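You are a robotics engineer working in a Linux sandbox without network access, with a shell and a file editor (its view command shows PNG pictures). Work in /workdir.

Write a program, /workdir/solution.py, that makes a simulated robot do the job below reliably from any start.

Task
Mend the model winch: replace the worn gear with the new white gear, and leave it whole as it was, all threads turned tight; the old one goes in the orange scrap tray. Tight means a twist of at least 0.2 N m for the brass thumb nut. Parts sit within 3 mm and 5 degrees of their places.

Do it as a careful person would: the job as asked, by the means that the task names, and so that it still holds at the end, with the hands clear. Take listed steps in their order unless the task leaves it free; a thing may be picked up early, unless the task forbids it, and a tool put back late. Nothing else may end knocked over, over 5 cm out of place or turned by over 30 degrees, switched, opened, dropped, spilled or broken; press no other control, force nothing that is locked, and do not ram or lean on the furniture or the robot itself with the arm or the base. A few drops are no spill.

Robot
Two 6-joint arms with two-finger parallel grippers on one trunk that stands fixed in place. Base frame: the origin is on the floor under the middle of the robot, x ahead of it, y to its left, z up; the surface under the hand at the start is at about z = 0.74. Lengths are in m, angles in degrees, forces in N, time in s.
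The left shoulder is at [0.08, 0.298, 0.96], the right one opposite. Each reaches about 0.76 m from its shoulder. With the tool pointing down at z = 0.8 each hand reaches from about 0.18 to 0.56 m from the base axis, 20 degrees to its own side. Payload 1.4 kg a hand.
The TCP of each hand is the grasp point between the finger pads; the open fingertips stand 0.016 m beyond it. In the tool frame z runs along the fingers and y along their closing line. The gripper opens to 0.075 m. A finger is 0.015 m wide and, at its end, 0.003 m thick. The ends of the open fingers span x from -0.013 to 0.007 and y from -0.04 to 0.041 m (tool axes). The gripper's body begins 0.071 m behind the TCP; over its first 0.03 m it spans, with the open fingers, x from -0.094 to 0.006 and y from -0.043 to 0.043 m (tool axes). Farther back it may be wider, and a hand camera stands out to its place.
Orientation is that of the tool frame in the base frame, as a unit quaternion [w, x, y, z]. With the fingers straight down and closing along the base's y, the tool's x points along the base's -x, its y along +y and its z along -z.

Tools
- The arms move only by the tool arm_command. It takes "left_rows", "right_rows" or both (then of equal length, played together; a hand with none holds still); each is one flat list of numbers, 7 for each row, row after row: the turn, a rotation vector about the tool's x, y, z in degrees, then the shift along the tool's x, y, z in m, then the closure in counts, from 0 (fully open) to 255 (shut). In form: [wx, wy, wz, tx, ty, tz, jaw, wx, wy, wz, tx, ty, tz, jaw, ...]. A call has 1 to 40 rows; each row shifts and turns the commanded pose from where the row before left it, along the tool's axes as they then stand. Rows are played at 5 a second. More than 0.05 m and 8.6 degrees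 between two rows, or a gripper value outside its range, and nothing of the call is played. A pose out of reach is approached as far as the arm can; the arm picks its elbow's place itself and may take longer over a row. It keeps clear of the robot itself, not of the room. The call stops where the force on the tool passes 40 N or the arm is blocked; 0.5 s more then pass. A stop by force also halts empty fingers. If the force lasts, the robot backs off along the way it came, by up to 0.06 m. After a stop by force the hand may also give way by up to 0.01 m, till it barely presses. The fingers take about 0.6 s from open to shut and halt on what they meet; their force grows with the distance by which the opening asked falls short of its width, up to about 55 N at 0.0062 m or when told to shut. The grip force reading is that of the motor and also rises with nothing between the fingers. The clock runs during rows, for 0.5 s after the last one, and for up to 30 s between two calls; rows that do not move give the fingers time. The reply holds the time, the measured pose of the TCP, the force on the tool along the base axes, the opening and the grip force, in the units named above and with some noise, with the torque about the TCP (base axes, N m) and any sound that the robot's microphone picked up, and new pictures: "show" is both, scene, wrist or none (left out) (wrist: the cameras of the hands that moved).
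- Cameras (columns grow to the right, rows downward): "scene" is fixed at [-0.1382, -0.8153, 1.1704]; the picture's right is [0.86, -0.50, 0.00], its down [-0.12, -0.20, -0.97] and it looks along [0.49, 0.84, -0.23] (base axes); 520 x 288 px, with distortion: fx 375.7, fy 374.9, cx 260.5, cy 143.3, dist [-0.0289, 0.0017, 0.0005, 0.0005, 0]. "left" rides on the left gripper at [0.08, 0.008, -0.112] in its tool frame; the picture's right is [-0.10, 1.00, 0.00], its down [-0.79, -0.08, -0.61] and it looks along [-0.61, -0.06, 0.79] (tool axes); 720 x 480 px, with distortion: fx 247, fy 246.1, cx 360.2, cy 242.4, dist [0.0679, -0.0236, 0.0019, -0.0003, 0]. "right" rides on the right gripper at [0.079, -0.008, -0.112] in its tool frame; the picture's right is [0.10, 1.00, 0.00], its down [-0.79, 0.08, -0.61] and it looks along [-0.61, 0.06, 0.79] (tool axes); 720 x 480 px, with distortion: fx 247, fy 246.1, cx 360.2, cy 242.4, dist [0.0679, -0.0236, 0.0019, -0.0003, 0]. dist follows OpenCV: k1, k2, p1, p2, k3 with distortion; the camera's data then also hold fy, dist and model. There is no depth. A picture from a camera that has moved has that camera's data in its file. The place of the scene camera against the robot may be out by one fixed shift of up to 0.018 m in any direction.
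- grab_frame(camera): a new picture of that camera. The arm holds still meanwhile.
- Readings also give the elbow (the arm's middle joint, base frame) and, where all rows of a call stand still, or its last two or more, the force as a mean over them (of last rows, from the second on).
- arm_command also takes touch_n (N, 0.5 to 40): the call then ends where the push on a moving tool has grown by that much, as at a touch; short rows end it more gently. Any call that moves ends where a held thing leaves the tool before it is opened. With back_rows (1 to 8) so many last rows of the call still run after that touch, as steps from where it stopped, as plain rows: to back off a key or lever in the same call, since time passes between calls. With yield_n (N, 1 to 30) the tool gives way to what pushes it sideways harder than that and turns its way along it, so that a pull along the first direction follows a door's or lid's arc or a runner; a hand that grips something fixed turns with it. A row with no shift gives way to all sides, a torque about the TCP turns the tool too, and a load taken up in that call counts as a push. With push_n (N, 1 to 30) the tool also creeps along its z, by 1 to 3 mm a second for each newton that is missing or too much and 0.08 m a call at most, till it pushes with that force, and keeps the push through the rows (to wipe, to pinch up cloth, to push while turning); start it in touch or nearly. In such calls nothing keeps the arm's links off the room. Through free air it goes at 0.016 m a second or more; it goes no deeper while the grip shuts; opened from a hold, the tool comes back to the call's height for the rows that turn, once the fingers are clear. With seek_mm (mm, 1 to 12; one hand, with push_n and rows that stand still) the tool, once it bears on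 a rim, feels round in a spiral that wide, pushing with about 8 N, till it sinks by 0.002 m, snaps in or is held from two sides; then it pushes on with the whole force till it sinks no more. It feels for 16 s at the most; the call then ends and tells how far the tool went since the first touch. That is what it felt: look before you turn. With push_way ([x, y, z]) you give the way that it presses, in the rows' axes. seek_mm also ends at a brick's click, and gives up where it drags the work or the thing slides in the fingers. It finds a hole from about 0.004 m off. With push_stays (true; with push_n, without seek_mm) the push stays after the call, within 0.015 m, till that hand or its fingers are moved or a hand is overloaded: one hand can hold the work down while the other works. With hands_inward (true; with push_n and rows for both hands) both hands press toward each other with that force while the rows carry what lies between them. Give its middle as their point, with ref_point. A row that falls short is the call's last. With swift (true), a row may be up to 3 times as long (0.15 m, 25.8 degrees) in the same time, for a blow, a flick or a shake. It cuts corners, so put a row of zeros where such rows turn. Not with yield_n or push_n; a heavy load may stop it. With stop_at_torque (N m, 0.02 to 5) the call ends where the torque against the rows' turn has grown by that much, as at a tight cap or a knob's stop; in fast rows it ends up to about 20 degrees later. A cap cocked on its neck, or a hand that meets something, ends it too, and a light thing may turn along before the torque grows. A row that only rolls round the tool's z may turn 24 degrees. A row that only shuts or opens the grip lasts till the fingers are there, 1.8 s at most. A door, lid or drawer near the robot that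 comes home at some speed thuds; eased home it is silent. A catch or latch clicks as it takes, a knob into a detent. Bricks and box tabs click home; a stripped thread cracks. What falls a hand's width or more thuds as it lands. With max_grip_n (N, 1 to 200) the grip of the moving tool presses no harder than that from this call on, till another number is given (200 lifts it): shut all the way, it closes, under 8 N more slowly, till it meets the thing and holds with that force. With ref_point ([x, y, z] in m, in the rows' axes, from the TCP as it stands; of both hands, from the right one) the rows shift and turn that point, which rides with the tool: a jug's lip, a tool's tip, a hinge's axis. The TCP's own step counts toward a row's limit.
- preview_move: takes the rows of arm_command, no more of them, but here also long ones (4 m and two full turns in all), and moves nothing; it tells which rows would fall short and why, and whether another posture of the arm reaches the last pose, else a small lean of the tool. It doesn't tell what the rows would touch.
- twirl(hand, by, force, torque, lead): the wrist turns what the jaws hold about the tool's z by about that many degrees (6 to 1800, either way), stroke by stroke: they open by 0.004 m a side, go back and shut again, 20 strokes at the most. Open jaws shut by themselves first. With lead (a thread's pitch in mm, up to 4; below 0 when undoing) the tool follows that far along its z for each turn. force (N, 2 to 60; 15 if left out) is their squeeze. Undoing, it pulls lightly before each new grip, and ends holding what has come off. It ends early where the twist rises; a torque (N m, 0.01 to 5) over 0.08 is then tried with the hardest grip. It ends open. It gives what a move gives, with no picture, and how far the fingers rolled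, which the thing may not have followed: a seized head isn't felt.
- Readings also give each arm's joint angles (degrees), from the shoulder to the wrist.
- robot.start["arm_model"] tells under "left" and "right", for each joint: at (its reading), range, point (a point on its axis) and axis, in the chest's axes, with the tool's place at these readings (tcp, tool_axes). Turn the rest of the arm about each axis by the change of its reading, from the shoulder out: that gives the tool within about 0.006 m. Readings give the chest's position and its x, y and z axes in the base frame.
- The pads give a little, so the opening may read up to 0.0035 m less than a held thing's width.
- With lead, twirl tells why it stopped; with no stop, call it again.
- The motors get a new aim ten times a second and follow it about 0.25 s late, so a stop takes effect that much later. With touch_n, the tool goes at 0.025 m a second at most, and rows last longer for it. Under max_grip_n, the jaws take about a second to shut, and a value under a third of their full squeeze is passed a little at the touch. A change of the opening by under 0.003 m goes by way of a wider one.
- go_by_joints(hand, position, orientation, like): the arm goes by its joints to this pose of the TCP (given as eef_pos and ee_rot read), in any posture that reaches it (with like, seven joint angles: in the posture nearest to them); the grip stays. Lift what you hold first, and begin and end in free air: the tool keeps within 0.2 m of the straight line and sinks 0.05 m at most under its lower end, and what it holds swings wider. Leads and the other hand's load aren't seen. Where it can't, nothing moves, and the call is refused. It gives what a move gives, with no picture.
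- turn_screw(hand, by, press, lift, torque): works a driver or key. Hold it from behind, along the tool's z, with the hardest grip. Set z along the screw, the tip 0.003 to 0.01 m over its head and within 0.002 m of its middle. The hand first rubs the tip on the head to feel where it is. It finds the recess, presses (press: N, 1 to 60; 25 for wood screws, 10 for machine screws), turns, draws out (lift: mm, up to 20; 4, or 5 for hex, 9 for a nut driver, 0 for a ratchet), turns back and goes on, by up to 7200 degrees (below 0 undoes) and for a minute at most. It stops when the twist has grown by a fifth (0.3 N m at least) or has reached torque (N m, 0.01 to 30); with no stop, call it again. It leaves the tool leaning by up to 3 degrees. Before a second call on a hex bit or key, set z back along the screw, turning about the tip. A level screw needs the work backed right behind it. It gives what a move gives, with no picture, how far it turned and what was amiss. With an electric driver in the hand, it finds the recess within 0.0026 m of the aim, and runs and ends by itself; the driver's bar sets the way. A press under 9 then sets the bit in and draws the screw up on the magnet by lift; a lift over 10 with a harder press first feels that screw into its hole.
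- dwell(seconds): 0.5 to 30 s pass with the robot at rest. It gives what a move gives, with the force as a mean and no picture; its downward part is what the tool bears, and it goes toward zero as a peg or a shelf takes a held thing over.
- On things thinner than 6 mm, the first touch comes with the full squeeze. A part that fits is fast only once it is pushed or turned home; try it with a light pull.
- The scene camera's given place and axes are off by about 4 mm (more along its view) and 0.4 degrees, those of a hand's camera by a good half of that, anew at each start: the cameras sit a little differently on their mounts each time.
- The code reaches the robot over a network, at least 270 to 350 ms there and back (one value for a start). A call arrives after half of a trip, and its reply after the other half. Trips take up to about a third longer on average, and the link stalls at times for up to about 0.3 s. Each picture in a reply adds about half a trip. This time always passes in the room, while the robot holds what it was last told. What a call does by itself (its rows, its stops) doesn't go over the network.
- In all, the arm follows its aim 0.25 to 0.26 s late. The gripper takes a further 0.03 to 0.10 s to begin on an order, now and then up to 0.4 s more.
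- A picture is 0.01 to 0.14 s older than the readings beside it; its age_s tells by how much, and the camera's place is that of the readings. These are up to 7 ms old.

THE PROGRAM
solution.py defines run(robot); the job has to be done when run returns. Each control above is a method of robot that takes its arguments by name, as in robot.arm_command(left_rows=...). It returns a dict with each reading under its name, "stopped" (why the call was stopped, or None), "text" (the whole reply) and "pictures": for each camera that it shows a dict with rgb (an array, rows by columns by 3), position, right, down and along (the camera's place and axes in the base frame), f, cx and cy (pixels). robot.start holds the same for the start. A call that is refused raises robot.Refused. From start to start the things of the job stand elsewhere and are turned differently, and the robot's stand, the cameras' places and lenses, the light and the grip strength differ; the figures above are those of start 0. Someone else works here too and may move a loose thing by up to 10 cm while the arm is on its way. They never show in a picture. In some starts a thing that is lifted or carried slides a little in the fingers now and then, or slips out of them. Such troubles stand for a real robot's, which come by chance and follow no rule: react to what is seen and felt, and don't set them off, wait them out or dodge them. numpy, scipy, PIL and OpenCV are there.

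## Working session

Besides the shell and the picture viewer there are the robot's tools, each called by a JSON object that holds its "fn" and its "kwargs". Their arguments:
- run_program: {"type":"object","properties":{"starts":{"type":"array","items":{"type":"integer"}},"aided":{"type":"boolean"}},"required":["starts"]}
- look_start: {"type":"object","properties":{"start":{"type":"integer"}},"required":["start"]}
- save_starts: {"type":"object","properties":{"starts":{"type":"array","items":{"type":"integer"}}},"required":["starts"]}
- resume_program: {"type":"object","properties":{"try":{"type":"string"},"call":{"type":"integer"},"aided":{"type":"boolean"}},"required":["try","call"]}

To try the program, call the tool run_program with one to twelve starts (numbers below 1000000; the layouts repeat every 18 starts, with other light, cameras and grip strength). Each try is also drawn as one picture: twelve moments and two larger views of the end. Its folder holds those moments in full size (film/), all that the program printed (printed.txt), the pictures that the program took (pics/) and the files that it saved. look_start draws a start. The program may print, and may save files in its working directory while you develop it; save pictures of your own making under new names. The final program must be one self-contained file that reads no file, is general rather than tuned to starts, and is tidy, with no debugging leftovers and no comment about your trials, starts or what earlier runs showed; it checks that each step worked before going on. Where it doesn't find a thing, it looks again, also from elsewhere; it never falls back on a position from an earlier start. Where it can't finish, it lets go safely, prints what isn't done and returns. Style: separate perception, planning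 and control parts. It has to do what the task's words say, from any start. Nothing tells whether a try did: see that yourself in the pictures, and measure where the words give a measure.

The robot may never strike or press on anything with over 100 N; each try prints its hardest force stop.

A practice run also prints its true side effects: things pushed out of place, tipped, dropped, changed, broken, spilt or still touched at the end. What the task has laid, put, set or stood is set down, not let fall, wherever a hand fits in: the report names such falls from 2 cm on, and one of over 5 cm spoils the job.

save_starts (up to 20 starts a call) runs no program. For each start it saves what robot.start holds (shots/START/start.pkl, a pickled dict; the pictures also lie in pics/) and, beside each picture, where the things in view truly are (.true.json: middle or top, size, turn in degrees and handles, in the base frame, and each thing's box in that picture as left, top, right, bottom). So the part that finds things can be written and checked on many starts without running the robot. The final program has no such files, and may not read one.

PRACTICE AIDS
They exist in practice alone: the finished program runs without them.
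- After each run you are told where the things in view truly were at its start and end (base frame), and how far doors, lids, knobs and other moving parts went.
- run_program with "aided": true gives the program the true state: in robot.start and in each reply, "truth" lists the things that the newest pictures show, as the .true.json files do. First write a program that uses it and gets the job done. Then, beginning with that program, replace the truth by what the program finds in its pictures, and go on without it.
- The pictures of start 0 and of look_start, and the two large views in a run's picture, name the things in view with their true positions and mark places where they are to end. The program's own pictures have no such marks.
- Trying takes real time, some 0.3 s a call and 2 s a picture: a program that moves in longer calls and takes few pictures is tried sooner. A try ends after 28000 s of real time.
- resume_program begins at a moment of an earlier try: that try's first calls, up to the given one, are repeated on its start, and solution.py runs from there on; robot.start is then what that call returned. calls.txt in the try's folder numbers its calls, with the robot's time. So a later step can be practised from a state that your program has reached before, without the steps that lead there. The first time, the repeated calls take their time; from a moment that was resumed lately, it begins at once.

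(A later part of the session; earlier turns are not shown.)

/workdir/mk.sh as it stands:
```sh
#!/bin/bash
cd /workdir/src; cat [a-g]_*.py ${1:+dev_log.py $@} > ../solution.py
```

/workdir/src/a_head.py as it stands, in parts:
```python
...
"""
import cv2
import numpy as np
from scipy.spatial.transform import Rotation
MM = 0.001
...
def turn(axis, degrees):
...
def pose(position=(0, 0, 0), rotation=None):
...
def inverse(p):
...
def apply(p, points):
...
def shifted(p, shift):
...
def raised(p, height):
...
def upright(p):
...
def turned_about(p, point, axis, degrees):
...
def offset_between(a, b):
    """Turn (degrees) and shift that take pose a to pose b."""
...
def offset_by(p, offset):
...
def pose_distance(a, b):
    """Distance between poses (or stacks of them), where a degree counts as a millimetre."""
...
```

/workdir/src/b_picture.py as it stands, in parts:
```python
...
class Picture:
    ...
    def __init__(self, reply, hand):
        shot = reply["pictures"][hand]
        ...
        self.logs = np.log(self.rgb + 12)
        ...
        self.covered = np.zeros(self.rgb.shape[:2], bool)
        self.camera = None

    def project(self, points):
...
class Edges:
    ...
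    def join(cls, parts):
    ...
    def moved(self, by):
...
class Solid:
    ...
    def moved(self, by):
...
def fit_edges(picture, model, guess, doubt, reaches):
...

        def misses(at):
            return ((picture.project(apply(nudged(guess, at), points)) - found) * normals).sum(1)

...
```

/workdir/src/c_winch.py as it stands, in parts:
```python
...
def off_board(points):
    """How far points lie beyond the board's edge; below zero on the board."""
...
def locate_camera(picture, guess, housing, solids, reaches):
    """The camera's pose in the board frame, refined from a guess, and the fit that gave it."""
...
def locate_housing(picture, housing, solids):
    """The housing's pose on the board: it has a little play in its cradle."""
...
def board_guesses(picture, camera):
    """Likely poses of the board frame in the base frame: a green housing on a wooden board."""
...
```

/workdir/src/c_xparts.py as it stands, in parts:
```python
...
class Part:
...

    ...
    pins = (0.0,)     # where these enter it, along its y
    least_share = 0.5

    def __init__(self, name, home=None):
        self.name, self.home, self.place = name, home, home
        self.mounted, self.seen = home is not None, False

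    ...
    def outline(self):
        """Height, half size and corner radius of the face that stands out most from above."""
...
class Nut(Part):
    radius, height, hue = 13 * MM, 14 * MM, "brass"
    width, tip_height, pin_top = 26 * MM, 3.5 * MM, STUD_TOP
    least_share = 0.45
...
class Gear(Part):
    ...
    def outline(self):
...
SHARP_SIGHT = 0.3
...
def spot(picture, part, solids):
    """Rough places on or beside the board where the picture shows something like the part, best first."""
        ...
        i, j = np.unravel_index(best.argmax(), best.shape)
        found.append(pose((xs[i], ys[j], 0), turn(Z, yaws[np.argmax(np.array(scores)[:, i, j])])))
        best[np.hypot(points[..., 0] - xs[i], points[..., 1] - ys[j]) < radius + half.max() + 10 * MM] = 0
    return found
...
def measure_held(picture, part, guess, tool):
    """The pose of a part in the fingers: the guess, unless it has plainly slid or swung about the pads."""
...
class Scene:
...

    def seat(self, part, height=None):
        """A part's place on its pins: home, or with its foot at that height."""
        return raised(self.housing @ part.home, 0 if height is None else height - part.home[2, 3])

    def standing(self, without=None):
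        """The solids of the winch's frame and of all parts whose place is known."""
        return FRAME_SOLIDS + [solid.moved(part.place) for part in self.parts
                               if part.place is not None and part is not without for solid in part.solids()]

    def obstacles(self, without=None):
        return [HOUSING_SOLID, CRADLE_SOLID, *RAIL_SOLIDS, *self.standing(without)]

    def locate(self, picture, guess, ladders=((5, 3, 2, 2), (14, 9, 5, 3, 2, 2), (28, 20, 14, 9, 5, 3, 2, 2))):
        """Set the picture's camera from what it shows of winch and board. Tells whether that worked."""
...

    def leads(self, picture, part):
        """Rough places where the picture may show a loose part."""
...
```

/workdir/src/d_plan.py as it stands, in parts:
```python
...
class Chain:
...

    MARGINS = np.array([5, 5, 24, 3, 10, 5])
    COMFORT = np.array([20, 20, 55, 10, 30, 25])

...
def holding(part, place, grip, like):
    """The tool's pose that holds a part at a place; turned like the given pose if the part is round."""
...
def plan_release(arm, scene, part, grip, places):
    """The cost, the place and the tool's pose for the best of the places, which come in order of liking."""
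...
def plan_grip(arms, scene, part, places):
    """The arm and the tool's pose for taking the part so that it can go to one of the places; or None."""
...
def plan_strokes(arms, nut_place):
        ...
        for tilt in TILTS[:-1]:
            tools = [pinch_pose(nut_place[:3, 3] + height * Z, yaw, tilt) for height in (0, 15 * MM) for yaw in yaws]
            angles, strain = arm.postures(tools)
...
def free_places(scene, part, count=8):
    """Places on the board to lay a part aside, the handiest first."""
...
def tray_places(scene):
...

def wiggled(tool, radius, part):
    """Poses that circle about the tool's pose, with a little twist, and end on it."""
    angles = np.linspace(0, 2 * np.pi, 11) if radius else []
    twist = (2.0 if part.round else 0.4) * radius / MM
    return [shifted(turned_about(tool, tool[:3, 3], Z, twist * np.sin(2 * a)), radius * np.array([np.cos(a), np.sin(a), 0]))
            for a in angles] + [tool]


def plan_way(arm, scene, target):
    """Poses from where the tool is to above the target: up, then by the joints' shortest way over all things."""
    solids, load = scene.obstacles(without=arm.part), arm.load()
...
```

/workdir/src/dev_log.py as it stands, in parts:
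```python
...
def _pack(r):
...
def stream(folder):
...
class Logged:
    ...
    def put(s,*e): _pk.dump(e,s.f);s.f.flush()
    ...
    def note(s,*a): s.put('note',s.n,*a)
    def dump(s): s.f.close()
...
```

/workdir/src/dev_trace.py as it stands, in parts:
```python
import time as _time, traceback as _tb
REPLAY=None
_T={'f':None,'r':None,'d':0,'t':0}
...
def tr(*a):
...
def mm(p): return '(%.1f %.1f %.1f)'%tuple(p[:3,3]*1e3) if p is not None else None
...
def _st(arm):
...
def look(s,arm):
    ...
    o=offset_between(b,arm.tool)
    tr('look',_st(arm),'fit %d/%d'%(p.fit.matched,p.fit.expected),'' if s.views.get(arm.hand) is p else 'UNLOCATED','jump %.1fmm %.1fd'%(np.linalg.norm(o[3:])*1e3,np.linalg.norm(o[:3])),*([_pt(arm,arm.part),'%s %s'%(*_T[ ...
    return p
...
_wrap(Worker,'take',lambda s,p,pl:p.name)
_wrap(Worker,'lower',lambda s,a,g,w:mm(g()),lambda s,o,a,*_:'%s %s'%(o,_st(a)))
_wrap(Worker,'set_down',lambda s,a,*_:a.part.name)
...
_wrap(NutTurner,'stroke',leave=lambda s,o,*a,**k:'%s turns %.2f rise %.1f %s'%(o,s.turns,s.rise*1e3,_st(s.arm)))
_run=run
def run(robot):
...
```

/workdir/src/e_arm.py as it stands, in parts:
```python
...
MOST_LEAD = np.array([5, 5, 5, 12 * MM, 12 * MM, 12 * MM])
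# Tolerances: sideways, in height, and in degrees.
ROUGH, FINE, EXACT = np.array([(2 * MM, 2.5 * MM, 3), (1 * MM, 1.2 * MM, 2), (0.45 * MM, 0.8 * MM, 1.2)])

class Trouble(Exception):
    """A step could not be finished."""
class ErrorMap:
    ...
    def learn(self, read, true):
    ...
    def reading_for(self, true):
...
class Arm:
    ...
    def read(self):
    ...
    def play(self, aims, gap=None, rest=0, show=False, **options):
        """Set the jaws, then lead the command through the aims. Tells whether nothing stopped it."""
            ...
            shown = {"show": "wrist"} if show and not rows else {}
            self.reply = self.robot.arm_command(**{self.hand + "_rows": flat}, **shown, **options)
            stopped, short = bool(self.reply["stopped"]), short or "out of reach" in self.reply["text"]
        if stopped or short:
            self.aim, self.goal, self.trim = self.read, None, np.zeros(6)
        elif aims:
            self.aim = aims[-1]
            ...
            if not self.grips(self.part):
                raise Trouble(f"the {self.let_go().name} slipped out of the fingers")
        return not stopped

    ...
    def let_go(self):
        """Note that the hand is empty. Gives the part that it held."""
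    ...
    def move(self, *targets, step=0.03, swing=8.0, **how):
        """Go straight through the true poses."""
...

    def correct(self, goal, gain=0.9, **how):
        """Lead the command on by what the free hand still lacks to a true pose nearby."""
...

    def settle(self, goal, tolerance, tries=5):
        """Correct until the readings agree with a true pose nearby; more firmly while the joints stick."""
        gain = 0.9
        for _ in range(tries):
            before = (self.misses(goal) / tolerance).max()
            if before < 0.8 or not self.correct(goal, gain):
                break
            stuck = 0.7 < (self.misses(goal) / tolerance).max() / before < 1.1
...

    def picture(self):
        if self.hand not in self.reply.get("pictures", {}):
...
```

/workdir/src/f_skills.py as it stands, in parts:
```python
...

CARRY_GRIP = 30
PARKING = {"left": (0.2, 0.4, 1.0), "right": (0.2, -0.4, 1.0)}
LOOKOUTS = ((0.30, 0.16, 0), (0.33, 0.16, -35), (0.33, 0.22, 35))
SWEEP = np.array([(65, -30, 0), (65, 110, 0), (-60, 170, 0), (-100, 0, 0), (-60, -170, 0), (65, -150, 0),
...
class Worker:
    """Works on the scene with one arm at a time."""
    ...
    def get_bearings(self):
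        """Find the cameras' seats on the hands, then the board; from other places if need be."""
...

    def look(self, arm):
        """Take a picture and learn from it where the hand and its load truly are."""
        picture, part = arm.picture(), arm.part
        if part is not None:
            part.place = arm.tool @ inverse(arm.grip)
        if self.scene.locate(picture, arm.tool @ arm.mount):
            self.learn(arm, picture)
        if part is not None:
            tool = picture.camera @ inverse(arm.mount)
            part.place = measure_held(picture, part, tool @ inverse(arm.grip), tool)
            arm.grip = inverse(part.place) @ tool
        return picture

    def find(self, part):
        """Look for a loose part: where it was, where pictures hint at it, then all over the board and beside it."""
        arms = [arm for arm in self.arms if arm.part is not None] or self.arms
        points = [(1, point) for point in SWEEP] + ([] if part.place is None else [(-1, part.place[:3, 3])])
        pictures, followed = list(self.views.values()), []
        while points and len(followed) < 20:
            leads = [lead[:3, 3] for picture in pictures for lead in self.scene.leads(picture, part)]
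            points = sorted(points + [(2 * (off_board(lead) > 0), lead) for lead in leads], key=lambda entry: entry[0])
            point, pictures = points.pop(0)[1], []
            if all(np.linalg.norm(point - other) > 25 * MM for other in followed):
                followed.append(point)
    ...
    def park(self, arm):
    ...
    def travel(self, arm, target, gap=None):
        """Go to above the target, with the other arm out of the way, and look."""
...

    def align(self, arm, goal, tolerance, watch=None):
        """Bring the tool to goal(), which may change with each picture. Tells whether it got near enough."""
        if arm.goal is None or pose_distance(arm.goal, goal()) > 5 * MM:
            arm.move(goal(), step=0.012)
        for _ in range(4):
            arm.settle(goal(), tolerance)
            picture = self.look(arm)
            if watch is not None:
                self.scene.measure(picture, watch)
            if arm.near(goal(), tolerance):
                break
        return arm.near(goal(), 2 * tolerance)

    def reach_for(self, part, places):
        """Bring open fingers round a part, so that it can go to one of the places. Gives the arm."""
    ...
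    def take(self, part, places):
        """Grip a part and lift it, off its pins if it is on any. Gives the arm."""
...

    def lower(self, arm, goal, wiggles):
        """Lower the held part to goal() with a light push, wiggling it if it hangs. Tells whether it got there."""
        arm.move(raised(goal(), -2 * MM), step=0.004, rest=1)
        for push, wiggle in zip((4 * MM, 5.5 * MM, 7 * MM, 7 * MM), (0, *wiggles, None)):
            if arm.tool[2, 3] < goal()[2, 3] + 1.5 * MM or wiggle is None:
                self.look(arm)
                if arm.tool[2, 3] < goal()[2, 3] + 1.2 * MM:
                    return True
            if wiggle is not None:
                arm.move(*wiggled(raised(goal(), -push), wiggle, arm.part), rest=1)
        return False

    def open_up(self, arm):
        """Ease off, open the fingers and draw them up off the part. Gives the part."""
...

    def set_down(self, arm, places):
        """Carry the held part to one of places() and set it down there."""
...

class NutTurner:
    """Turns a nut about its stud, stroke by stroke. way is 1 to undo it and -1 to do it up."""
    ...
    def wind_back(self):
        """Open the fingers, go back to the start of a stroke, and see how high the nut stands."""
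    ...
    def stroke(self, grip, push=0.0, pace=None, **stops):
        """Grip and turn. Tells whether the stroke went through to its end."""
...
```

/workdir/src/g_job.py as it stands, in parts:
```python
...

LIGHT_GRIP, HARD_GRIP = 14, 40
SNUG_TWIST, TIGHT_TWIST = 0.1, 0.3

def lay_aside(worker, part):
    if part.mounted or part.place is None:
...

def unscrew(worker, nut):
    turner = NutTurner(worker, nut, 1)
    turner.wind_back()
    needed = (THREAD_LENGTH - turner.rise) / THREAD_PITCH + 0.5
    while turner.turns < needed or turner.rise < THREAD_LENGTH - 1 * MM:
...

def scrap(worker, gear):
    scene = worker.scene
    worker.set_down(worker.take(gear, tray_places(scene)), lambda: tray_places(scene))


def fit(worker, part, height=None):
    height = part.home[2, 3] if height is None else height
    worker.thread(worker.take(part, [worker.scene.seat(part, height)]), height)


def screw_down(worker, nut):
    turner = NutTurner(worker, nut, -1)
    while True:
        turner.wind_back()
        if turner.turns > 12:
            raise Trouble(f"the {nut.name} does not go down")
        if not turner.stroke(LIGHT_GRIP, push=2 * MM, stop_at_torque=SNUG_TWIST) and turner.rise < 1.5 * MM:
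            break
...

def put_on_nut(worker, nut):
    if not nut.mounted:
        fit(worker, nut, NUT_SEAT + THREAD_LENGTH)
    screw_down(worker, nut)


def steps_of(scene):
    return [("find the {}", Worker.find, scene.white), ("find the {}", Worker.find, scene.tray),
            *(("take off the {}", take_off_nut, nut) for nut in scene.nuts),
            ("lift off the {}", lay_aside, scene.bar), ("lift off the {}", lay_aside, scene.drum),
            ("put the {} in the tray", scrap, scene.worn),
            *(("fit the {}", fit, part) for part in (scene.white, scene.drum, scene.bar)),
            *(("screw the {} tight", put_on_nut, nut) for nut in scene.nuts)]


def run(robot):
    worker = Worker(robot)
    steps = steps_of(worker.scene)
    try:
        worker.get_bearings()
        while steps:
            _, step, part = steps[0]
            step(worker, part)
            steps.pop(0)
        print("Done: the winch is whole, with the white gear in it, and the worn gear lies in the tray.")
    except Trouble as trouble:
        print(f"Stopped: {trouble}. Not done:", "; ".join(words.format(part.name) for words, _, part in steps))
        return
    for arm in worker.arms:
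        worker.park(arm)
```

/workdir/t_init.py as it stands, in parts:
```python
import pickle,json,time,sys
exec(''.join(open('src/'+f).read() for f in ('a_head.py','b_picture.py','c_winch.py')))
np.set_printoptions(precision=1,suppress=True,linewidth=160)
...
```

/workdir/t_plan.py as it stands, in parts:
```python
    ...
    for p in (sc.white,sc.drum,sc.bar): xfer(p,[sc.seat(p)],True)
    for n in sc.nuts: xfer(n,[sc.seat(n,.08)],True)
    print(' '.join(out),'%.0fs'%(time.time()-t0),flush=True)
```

View /workdir/v/a.png

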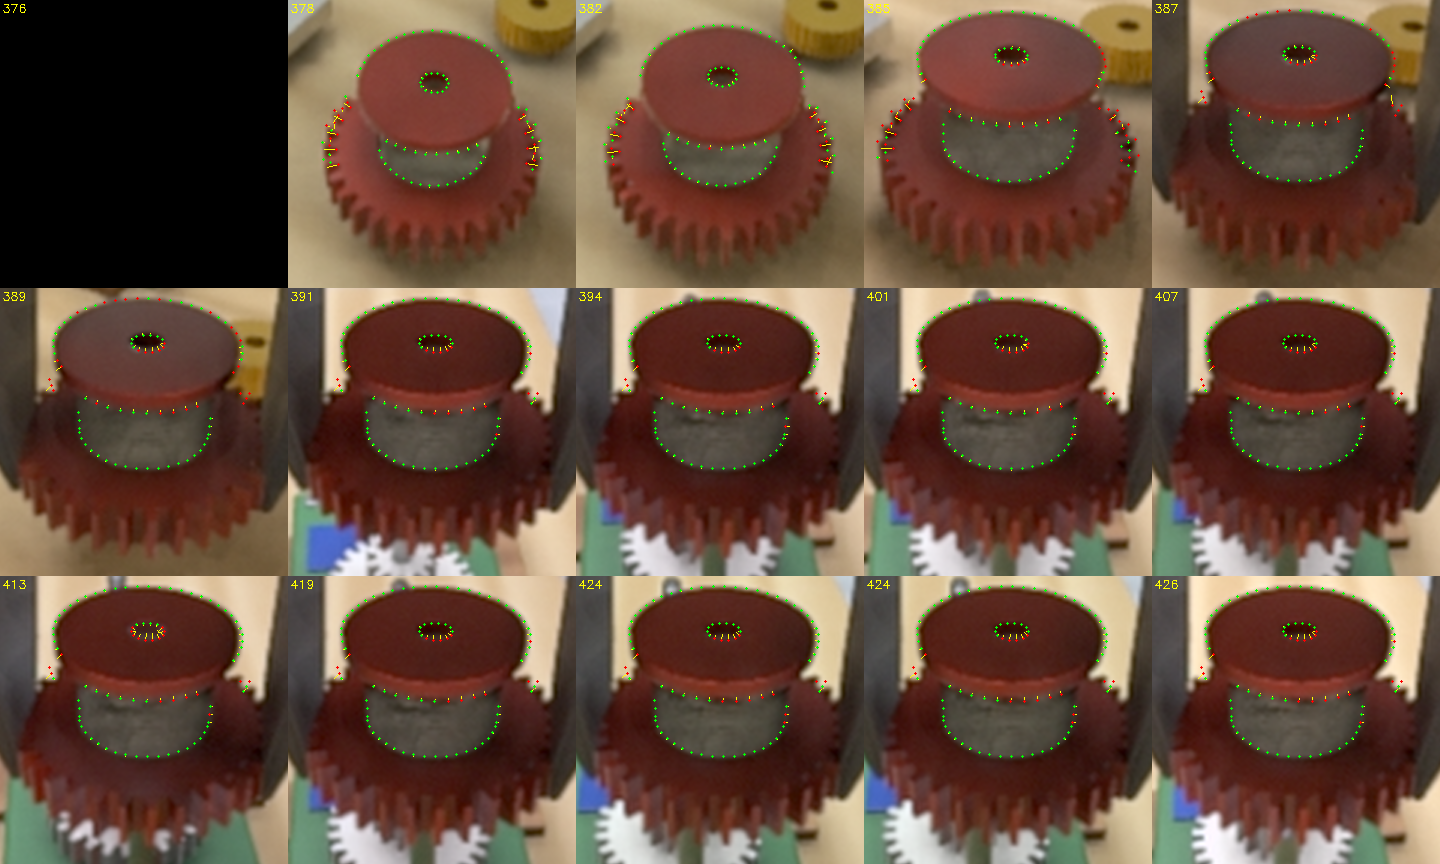

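```bash
cd /workdir; cat > /tmp/ed.py <<'E'
def sub(f,a,b,n=1):
    f='/workdir/src/'+f;s=open(f).read();assert s.count(a)>=1,(f,a);open(f,'w').write(s.replace(a,b) if n==0 else s.replace(a,b,n))
def between(f,a,b,new):
    f='/workdir/src/'+f;s=open(f).read();i=s.index(a);j=s.index(b,i+1) if b else len(s);open(f,'w').write(s[:i]+new+s[j:])
E
cat > /tmp/a.py <<'E'
exec(open('/tmp/ed.py').read())
sub('b_picture.py','        self.camera = None\n','        self.camera, self.located = None, False\n')
f='c_xparts.py'
sub(f,'self.mounted, self.seen = home is not None, False','self.mounted, self.seen, self.lost = home is not None, False, False')
sub(f,'''    least_share = 0.5

    def __init__''','''    rest = 0.0        # how far over its home it comes to rest on them
    least_share = 0.5

    def __init__''')
sub(f,'''width, tip_height, pin_top = 26 * MM, 3.5 * MM, STUD_TOP''','''width, tip_height, pin_top, rest = 26 * MM, 3.5 * MM, STUD_TOP, THREAD_LENGTH''')
sub(f,'''        found.append(pose((xs[i], ys[j], 0), turn(Z, yaws[np.argmax(np.array(scores)[:, i, j])])))
''','''        found.append(pose((xs[i], ys[j], 0), turn(Z, yaws[np.argmax(np.array(scores)[:, i, j])])))
''')
between(f,'    def seat(self, part','    def obstacles','''    def seat(self, part, height=None):
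        """A part's place on its pins: where it comes to rest, or with its foot at that height."""
        return raised(self.housing @ part.home, part.rest if height is None else height - part.home[2, 3])

    def standing(self, without=None):
        """The solids of the winch's frame and of all parts whose place is known."""
        return FRAME_SOLIDS + [solid.moved(part.place) for part in self.parts
                               if part.place is not None and not part.lost and part is not without
                               for solid in part.solids()]

''')
between(f,'    def locate(self, picture','    def leads','''    def locate(self, picture, guesses, ladders=((5, 3, 2, 2), (14, 9, 5, 3, 2, 2), (28, 20, 14, 9, 5, 3, 2, 2))):
        """Set the picture's camera from what it shows of winch and board. Tells whether that worked."""
        solids = self.standing()
        for guess in guesses:
            for reaches in ladders:
                camera, fit = locate_camera(picture, guess, self.housing, solids, reaches)
                if fit.share > 0.6 and fit.matched > 40:
                    picture.camera, picture.located = camera, True
                    self.housing = locate_housing(picture, self.housing, solids)
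                    for part in self.parts:
                        if part.mounted:
                            part.place = self.seat(part, part.place[2, 3])
                    return True
        picture.camera = guesses[0]
        return False

    def discover(self, picture, camera_in_base):
        """As locate, but with no more to go by than the camera's rough pose in the base frame."""
        found = [locate_camera(picture, inverse(board) @ camera_in_base, self.housing, self.standing(),
                               (30, 24, 16, 10, 6, 3, 2, 2)) for board in board_guesses(picture, camera_in_base)]
        camera, fit = max(found, key=lambda f: f[1].matched)
        return fit.matched > 70 and self.locate(picture, [camera], [(3, 2, 2)])

''')
between(f,'    def leads',None,'''    def in_tray(self, place):
        return (self.tray.place is not None
                and (np.abs((inverse(self.tray.place) @ place)[:2, 3]) < self.tray.half).all())

    def leads(self, picture, part):
        """Rough places where the picture may show a loose part: on the board, on the table or in the tray."""
        leads = []
        for lead in spot(picture, part, [HOUSING_SOLID] + self.standing(without=part)):
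            floor = TABLE if off_board(lead[:3, 3]) > 0 else 0
            if part is not self.tray and self.in_tray(lead):
                floor = self.tray.place[2, 3] + self.tray.floor
            ray = (lead - picture.camera)[:3, 3] + part.outline()[0] * Z
            leads.append(shifted(lead, ray * floor / ray[2]))
        return leads

    def measure(self, picture, part, guess=None):
        """Set a part's place if the picture shows it, close by, near the guess or its last place. Tells whether so."""
        guess, found = part.place if guess is None else guess, None
        if guess is not None and np.linalg.norm((picture.camera - guess)[:3, 3]) < SHARP_SIGHT:
            solids = [HOUSING_SOLID] + self.standing(without=part)
            found, _ = (measure_on_pin if part.mounted else measure_standing)(picture, part, guess, solids)
        part.seen = found is not None
        if part.seen:
            part.place = self.seat(part, found[2, 3]) if part.mounted else raised(upright(found), (guess - found)[2, 3])
            part.lost = False
        return part.seen

    def sight(self, picture, part):
        """As measure, but anywhere in the picture; a lost part may also have dropped onto its pins."""
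        if part.lost and part.home is not None:
            part.mounted = True
            part.mounted = self.measure(picture, part, self.seat(part))
        return self.measure(picture, part) or any(self.measure(picture, part, lead) for lead in self.leads(picture, part))

    def review(self, picture, parts):
        """Bring the places of loose parts up to date. Tells whether all that show lie where they were."""
        before = [part.place for part in parts]
        for part in parts:
            self.sight(picture, part)
        return all(np.linalg.norm((part.place - place)[:3, 3]) < 8 * MM for part, place in zip(parts, before))


''')
f='d_plan.py'
sub(f,'np.array([5, 5, 24, 3, 10, 5])','np.array([5, 5, 34, 3, 10, 5])');sub(f,'np.array([20, 20, 55, 10, 30, 25])','np.array([20, 20, 60, 10, 30, 25])')
between(f,'def wiggled','def plan_way','''def wiggled(tool, radius, part):
    """Poses that spiral out from the tool's pose and back to it, with a little twist."""
    angles = np.linspace(0, 6 * np.pi, 25)[1:] if radius else np.zeros(1)
    radii = radius * np.minimum(1, np.minimum(angles, angles[-1] - angles) / 5)
    twist = (2.0 if part.round else 0.4) / MM
    return [shifted(turned_about(tool, tool[:3, 3], Z, twist * r * np.sin(1.67 * a)), r * np.array([np.cos(a), np.sin(a), 0]))
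            for a, r in zip(angles, radii)]


''')
f='e_arm.py'
sub(f,'ROUGH, FINE, EXACT = np.array([(2 * MM, 2.5 * MM, 3), (1 * MM, 1.2 * MM, 2), (0.45 * MM, 0.8 * MM, 1.2)])','ROUGH, FINE = np.array([(2 * MM, 2.5 * MM, 3), (1.2 * MM, 1.4 * MM, 2)])')
sub(f,'''            self.reply = self.robot.arm_command(**{self.hand + "_rows": flat}, **shown, **options)
''','''            try:
                self.reply = self.robot.arm_command(**{self.hand + "_rows": flat}, **shown, **options)
            except self.robot.Refused as refusal:
                raise Trouble(f"a move of the {self.hand} arm was refused ({refusal})") from None
''')
sub(f,'''                raise Trouble(f"the {self.let_go().name} slipped out of the fingers")
''','''                part = self.let_go()
                part.place[2, 3], part.lost = 0, True
                raise Trouble(f"the {part.name} slipped out of the fingers")
''')
between(f,'    def correct','    def misses','''    def correct(self, goal, down=None, wiggle=0.0, **how):
        """Lead the command on by most of what the hand lacks to a true pose nearby; in height by down, if given."""
        self.goal, wanted = goal, self.errors.reading_for(goal)
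        step = 0.7 * offset_between(self.read, wanted)
        if down is None:
            self.sag += 0.15 * (offset_between(self.read, self.aim) - self.sag)
        else:
            step[5] = -down
        lead = np.clip(offset_between(wanted, offset_by(self.aim, step)), -MOST_LEAD, MOST_LEAD)
        self.trim = lead - self.sag
        aim = offset_by(wanted, lead)
        return self.play(wiggled(aim, wiggle, self.part) if wiggle else [aim], **how)

''')
between(f,'    def settle','    def picture','''    def settle(self, goal, tolerance, tries=5):
        """Correct until the readings agree with a true pose nearby."""
        for _ in range(tries):
            if self.near(goal, 0.8 * tolerance) or not self.correct(goal):
                break

''')
f='f_skills.py'
sub(f,'''CARRY_GRIP = 30
''','''CARRY_GRIP = 30
SURPRISE = 9 * MM
''')
between(f,'    def look(self, arm)','    def find(self','''    def look(self, arm):
        """Learn from a picture where the hand and its load truly are. A surprise has to show twice."""
        part, last = arm.part, arm.tool
        if part is not None:
            part.place = last @ inverse(arm.grip)
        for _ in range(3):
            picture, expected = arm.picture(), arm.tool
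            wrist = apply(expected, arm.chain.wrist)
            guesses = [expected] + [turned_about(expected, wrist, axis, 4) for axis in (X, -X, Y, -Y)]
            self.scene.locate(picture, [guess @ arm.mount for guess in guesses])
            tool = picture.camera @ inverse(arm.mount)
            if min(pose_distance(tool, expected), pose_distance(tool, last)) < SURPRISE:
                break
            last = tool
            arm.play([], rest=2, show=True)
        if picture.located:
            self.learn(arm, picture)
        if part is not None:
            part.place = measure_held(picture, part, tool @ inverse(arm.grip), tool)
            arm.grip = inverse(part.place) @ tool
        return picture

''')
between(f,'    def align(self','    def reach_for','''    def align(self, arm, goal, tolerance, watch=None):
        """Bring the tool to goal(), which may change with each picture. Tells whether it is seen to be near enough."""
        if arm.goal is None or pose_distance(arm.goal, goal()) > 5 * MM:
            arm.move(goal(), step=0.012)
        for _ in range(4):
            arm.settle(goal(), tolerance)
            picture = self.look(arm)
            seen = watch is not None and self.scene.measure(picture, watch)
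            if arm.near(goal(), tolerance):
                break
        return (picture.located or seen) and arm.near(goal(), 2 * tolerance)

''')
between(f,'    def lower(self','    def open_up','''    def lower(self, arm, goal, wiggles):
        """Lower the held part to goal() with a light push, wiggling it if it hangs. Gives the height that it lacks."""
        arm.move(raised(goal(), -2 * MM), step=0.004, rest=1, show=True)
        for wiggle in (0, *wiggles):
            self.look(arm)
            if (arm.tool - goal())[2, 3] < 1.2 * MM:
                break
            arm.correct(goal(), down=2 * MM, wiggle=wiggle, rest=1, show=True)
        else:
            self.look(arm)
        return (arm.tool - goal())[2, 3]

''')
between(f,'    def set_down','class NutTurner','''    def set_down(self, arm, places, into=None):
        """Carry the held part to one of places(), which may lie in a container, and set it down there."""
        part, scene = arm.part, self.scene
        for _ in range(5):
            _, place, stance = plan_release(arm, scene, part, arm.grip, places())
            if stance is None:
                raise Trouble(f"no place for the {part.name} is in reach")

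            def at(lift):
                return lambda: raised(holding(part, place, arm.grip, stance), lift)

            near = [other for other in scene.parts if not (other is part or other.mounted or other.lost)
                    and np.linalg.norm((other.place - place)[:3, 3]) < 0.2]
            if scene.review(self.travel(arm, stance), near):
                if into is not None and not into.seen:
                    self.find(into)
                    continue
                self.align(arm, at(24 * MM), ROUGH)
                if scene.review(self.look(arm), near):
                    break
        else:
            raise Trouble(f"the place for the {part.name} does not stay clear")
        if self.lower(arm, at(0), (0, 0)) > 5 * MM:
            raise Trouble(f"the {part.name} does not get down")
        self.open_up(arm)
        part.place[2, 3] = place[2, 3]
        if not scene.measure(self.look(arm), part):
            self.find(part)

    def feel_onto_pins(self, arm, at):
        """Creep down onto the pins, steered by pictures; where the part bears on them, rub it about there."""
        part = arm.part

        def clearance():
            return apply(part.place, np.outer(part.pins, Y))[:, 2].max() - part.pin_top

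        def step(down, wiggle=0.0):
            arm.correct(at(part.place[2, 3])(), down=down, wiggle=wiggle, show=True)
            return self.look(arm)

        for _ in range(12):
            true = arm.near(at(part.place[2, 3])(), (0.7 * MM, np.inf, 1.2))
            if clearance() < (3 * MM if true else 1 * MM):
                break
            step(1.6 * MM if true or clearance() > 5 * MM else 0.3 * MM)
        for down, wiggle in np.array([(2, 0), (2, 0), (2, 0), (2, 0), (0, 1.5), (0, 2.5), (0, 3.5), (0, 4.5)]) * MM:
            picture = step(down, wiggle)
            if clearance() < -2.5 * MM:
                return True
            if wiggle and self.scene.measure(picture, part, raised(part.place, -clearance())):
                arm.grip = inverse(part.place) @ arm.tool
        return False

    def thread(self, arm):
        """Lead the held part onto its pins and down to where it comes to rest."""
        part, scene = arm.part, self.scene
        rest = scene.seat(part)[2, 3]
        stance = plan_release(arm, scene, part, arm.grip, [scene.seat(part)])[2]
        if stance is None:
            raise Trouble(f"the place of the {part.name} is out of reach")

        def at(foot):
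            return lambda: holding(part, scene.seat(part, foot), arm.grip, stance)

        self.travel(arm, stance)
        if not any(self.align(arm, at(part.pin_top + 9 * MM), ROUGH) and self.feel_onto_pins(arm, at) for _ in range(3)):
            raise Trouble(f"the {part.name} does not go onto its pins")
        if self.lower(arm, at(rest), (2 * MM, 3 * MM)) > 3 * MM:
            raise Trouble(f"the {part.name} hangs on its pins")
        self.open_up(arm)
        part.mounted, part.place = True, scene.seat(part)
        if not scene.measure(self.look(arm), part):
            part.mounted, part.lost = False, True
            self.find(part)
        if not part.mounted or abs(part.place[2, 3] - rest) > 2 * MM:
            raise Trouble(f"the {part.name} does not sit right")

    def free_hands(self):
        """Set down what a hand holds, at a free place or else right below it, and open the fingers."""
        for arm in self.arms:
            part = arm.part
            try:
                if part is not None:
                    self.set_down(arm, lambda: free_places(self.scene, part))
            except Trouble:
                if arm.part is not None:
                    arm.move(raised(arm.tool, TABLE - part.place[2, 3]), step=0.005, touch_n=8)
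                    self.open_up(arm).lost = True
            if arm.jaw == 255:
                arm.play([], gap=arm.gap + 19 * MM)


''')
f='g_job.py'
between(f,'def lay_aside','def unscrew','''def move_aside(worker, part):
    worker.set_down(worker.take(part, free_places(worker.scene, part)), lambda: free_places(worker.scene, part))


def lay_aside(worker, part):
    if part.mounted:
        move_aside(worker, part)


''')
between(f,'def scrap','def screw_down','''def scrap(worker, gear):
    scene = worker.scene
    if gear.mounted or not scene.in_tray(gear.place):
        worker.set_down(worker.take(gear, tray_places(scene)), lambda: tray_places(scene), scene.tray)
    if not scene.in_tray(gear.place):
        raise Trouble(f"the {gear.name} missed the tray")


def fit(worker, part):
    seat = worker.scene.seat(part)
    if not part.mounted or part.place[2, 3] > seat[2, 3] + 2 * MM:
        if plan_grip(worker.arms, worker.scene, part, [seat]) is None:
            move_aside(worker, part)
        worker.thread(worker.take(part, [seat]))


''')
between(f,'def put_on_nut',None,'''def put_on_nut(worker, nut):
    fit(worker, nut)
    screw_down(worker, nut)


def steps_of(scene):
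    return [("find the {}", Worker.find, scene.white), ("find the {}", Worker.find, scene.tray),
            *(("take off the {}", take_off_nut, nut) for nut in scene.nuts),
            ("lift off the {}", lay_aside, scene.bar), ("lift off the {}", lay_aside, scene.drum),
            ("put the {} in the tray", scrap, scene.worn),
            *(("fit the {}", fit, part) for part in (scene.white, scene.drum, scene.bar)),
            *(("screw the {} tight", put_on_nut, nut) for nut in scene.nuts)]


def see_through(worker, step, part):
    """Do a step. After a mishap free the hands, find what was lost and begin the step anew."""
    for attempts_left in reversed(range(ATTEMPTS)):
        try:
            for lost in [other for other in worker.scene.parts if other.lost]:
                worker.find(lost)
            return step(worker, part)
        except Trouble as trouble:
            worker.free_hands()
            if not attempts_left:
                raise
            print(f"Once more, as {trouble}.")


def run(robot):
    worker = Worker(robot)
    steps = steps_of(worker.scene)
    try:
        worker.get_bearings()
        while steps:
            see_through(worker, *steps[0][1:])
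            steps.pop(0)
        print("Done: the winch is whole, with the white gear in it, and the worn gear lies in the tray.")
    except Trouble as trouble:
        print(f"Stopped, as {trouble}. Not done:", "; ".join(words.format(part.name) for words, _, part in steps))
    for arm in worker.arms:
        if len(arm.errors.reads):
            with suppress(Trouble):
                worker.park(arm)
''')
sub(f,'LIGHT_GRIP, HARD_GRIP','ATTEMPTS = 4\nLIGHT_GRIP, HARD_GRIP')
sub('a_head.py','import cv2\n','from contextlib import suppress\n\nimport cv2\n')
E
python /tmp/a.py; sed -i 's/^def xfer.*//' t_plan.py; sed -i 's/xfer(n,\[sc.seat(n,.08)\],True)/xfer(n,[sc.seat(n)],True)/' t_plan.py; python t_plan.py 4 7 22 25 40 43 17 13 3 | cut -c1-700
```

```text
4 [0.53, 0.135] views ['l', 'r'] white [-87. -75.] leads [1, 295, 1, 210] orang [  15. -200.] leads [3, 0] <l t16 170> [first l y-10 t16>y9 t16 [-35 129]] <l t32 130> [secon l y-20 t24>y-39 t24 [ -67 -143]] [beari l y-90 t32>y-90 t32 [-90 166]] [drum l y-70 t24>y-40 t24 [-134 -138]] [worn  l y0 t40>y-50 t40 [  15 -200]] [white l y-31 t24>y-70 t24 [ 0 16]] [drum l y-40 t24>y-70 t24 [  0 -16]] [beari l y-90 t32>y-90 t32 [0 0]] [first l y9 t16>y-10 t16 [ 0 62]] [secon l y-40 t24>y-20 t24 [  0 -62]] 5s
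7 [0.53, 0.185] views ['l', 'r'] white [-102.    4.] leads [2, 364, 2, 349] orang [ -89. -182.] leads [3, 1] <l t8 225> [first l y89 t0>y39 t0 [-35 129]] <l t16 160> [secon l y-20 t16>y-39 t16 [-99 -95]] [beari l y89 t0>y89 t0 [-90 166]] [drum l y89 t0>y89 t0 [-15 198]] [worn  l y-90 t16>y-33 t16 [ -89 -182]] [white l y-16 t8>y-90 t8 [ 0 16]] [drum l y89 t0>y89 t0 [  0 -16]] [beari l y89 t0>y89 t0 [0 0]] [first l y39 t0>y89 t0 [ 0 62]] [secon l y-40 t16>y-20 t16 [  0 -62]] 5s
22 [0.53, 0.135] views ['l', 'r'] white [-87. -75.] leads [1, 5] orang [  15. -200.] leads [4, 2] <l t8 225> [first l y-10 t16>y9 t16 [-35 129]] <l t32 130> [secon l y-30 t24>y-40 t24 [ -67 -143]] [beari l y-90 t24>y-90 t24 [-90 166]] [drum l y-70 t24>y-40 t24 [-134 -138]] [worn  l y0 t40>y-50 t40 [  15 -200]] [white l y-31 t24>y-70 t24 [ 0 16]] [drum l y-40 t24>y-70 t24 [  0 -16]] [beari l y-90 t24>y-90 t24 [0 0]] [first l y9 t16>y-10 t16 [ 0 62]] [secon l y-40 t24>y-30 t24 [  0 -62]] 5s
25 [0.53, 0.185] views ['l', 'r'] white [-102.    4.] leads [0, 471, 326, 2] orang [ -89. -182.] leads [3, 1] <l t8 225> [first l y-10 t16>y9 t16 [-35 129]] <l t24 150> [secon l y-20 t16>y-39 t16 [-99 -95]] [beari l y89 t0>y89 t0 [-90 166]] [drum l y-80 t24>y-10 t24 [   1 -138]] [worn  l y-90 t16>y-33 t16 [ -89 -182]] [white l y-16 t16>y-90 t16 [ 0 16]] [drum l y-10 t24>y-79 t24 [  0 -16]] [beari l y89 t0>y89 t0 [0 0]] [first l y9 t16>y-10 t16 [ 0 62]] [secon l y-40 t16>y-20 t16 [  0 -62]] 5s
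40 [0.53, 0.135] views ['l', 'r'] white [-87. -75.] leads [2, 388, 5] orang [  15. -200.] leads [7] <l t8 225> [first l y-10 t16>y9 t16 [-35 129]] <l t32 135> [secon l y-20 t24>y-39 t24 [ -67 -143]] [beari l y-90 t24>y-90 t24 [-90 166]] [drum l y-70 t24>y-40 t24 [-134 -138]] [worn  l y0 t40>y-50 t40 [  15 -200]] [white l y-31 t24>y-70 t24 [ 0 16]] [drum l y-40 t24>y-70 t24 [  0 -17]] [beari l y-90 t24>y-90 t24 [0 0]] [first l y9 t16>y-10 t16 [ 0 62]] [secon l y-40 t24>y-20 t24 [  0 -62]] 5s
43 [0.53, 0.185] views ['l', 'r'] white [-102.    4.] leads [2, 2, 345] orang [ -89. -182.] leads [3, 1] <l t8 225> [first l y89 t0>y39 t0 [-35 129]] <l t16 160> [secon l y-20 t16>y-39 t16 [-99 -95]] [beari l y89 t0>y89 t0 [-90 166]] [drum l y89 t0>y89 t0 [-15 198]] [worn  l y-90 t16>y-33 t16 [ -89 -182]] [white l y-16 t8>y-90 t8 [ 0 16]] [drum l y89 t0>y89 t0 [  0 -16]] [beari l y89 t0>y89 t0 [0 0]] [first l y39 t0>y89 t0 [ 0 62]] [secon l y-40 t16>y-20 t16 [  0 -62]] 4s
17 [0.48, -0.015] views ['l', 'r'] white [-135. -227.] leads [383, 0, 417] orang [  15. -200.] leads [2] <l t8 220> [first l y-30 t16>y-50 t16 [-59 129]] <r t8 225> [secon r y-70 t0>y-20 t0 [ -67 -127]] [beari r y89 t24>y89 t24 [-115    0]] [drum r y69 t16>y50 t16 [-127  134]] [worn  r y69 t24>y9 t24 [  15 -200]] [white r y-76 t24>y69 t24 [ 0 17]] [drum r y49 t16>y69 t16 [  0 -16]] [beari r y89 t24>y89 t24 [0 0]] [first l y-50 t16>y-30 t16 [ 0 62]] [secon r y-20 t0>y-70 t0 [  0 -62]] 5s
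13 [0.43, -0.015] views ['l', 'r'] white [-128.   -6.] leads [2, 1, 455, 149] orang [-142. -163.] leads [0, 0] <l t0 230> [first l y-29 t8>y9 t8 [-35 129]] <r t0 230> [secon r y-9 t0>y0 t0 [ -43 -135]] [beari r y90 t16>y89 t16 [-138  174]] [drum r y80 t8>y10 t8 [ -55 -202]] [worn  r y90 t8>y5 t8 [-142 -163]] [white r y47 t16>y90 t16 [ 0 17]] [drum r y9 t8>y80 t8 [  0 -16]] [beari r y89 t16>y90 t16 [0 0]] [first l y9 t8>y-29 t8 [ 0 62]] [secon r y0 t0>y-9 t0 [  0 -62]] 5s
3 [0.48, 0.185] views ['l', 'r'] white [-153. -158.] leads [0, 364, 0, 290] orang [ -22. -167.] leads [5, 2] <l t0 230> [first l y-10 t0>y9 t0 [-59 129]] <l t0 235> [secon l y-20 t8>y-10 t8 [ -99 -119]] [beari l y-90 t0>y-90 t0 [-115    0]] [drum l y-90 t0>y0 t0 [-127  134]] [worn  l y-90 t8>y-29 t8 [ -22 -167]] [white l y-40 t0>y-90 t0 [ 0 16]] [drum l y0 t0>y-90 t0 [  0 -16]] [beari l y-90 t0>y-90 t0 [0 0]] [first l y9 t0>y-10 t0 [ 0 62]] [secon l y-10 t8>y-20 t8 [  0 -62]] 4s
```

```bash
cd /workdir; cat > /tmp/a.py <<'E'
exec(open('/tmp/ed.py').read())
sub('d_plan.py','for height in (0, 15 * MM) for yaw','for height in (0, 35 * MM) for yaw')
f='dev_trace.py'
sub(f,'REPLAY=None','RESUME=None  # (folder, step index)')
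sub(f,"'' if s.views.get(arm.hand) is p else 'UNLOCATED'","'' if p.located else 'UNLOCATED'")
sub(f,"lambda s,o,a,*_:'%s %s'%(o,_st(a)))","lambda s,o,a,*_:'lacks %.1f %s'%(o*1e3,_st(a)))\n_wrap(Worker,'feel_onto_pins',lambda s,a,at:mm(s.scene.seat(a.part)),lambda s,o,*_:o)\n_wrap(Worker,'free_hands',lambda s:'')")
between(f,'_run=run',None,'''import copy as _cp
def _state(w):
    return _cp.deepcopy(dict(housing=w.scene.housing,parts=[p.__dict__ for p in w.scene.parts],
        arms=[{k:(v.__dict__ if k=='errors' else _pack({x:y for x,y in v.items() if x!='pictures'}) if k=='reply' else v) for k,v in a.__dict__.items() if k not in('robot','chain')} for a in w.arms]))
def _restore(w,st):
    w.scene.housing=st['housing']
    for p,d in zip(w.scene.parts,st['parts']): p.__dict__.update(d)
    for a,d in zip(w.arms,st['arms']): a.errors.__dict__.update(d.pop('errors'));a.__dict__.update(d)
_see=see_through
_T['k']=0
def see_through(w,step,part):
    k=_T['k'];_T['k']+=1
    if RESUME and k<RESUME[1]: return
    if RESUME and k==RESUME[1]:
        n=[e for e in stream('/workdir/runs/'+RESUME[0]) if e[0]=='note' and e[2]=='state' and e[3]==k][0];_restore(w,n[4]);_T['r'].n=n[1]
        while _T['r'].k<n[1]: _T['r'].put('call','skipped',{},{});_T['r'].k+=1
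    _T['r'].note('state',k,_state(w));tr('STEP',k,step.__name__,part.name);_see(w,step,part)
_run=run
def run(robot):
    robot=Logged(robot,(RESUME[0],0) if RESUME else None);robot.k=0;_T['r']=robot;_T['f']=open('trace.txt','w');t0=_time.time()
    if RESUME: Worker.get_bearings=lambda s:None
    try: _run(robot)
    finally: robot.dump();print('calls',robot.n,'robot time',_T['t'],'real %.0f cpu %.0f'%(_time.time()-t0,_time.process_time()))
''')
sub('g_job.py','''    turner.wind_back()
    turner.stroke(HARD_GRIP, pace=1.5''','''    turner.wind_back()
    turner.stroke(HARD_GRIP, pace=1.0''')
E
python /tmp/a.py; ./mk.sh dev_trace.py; python -m pyflakes solution.py 2>/dev/null | head; python -c "exec(open('solution.py').read())"
```

```text
(no output)
```

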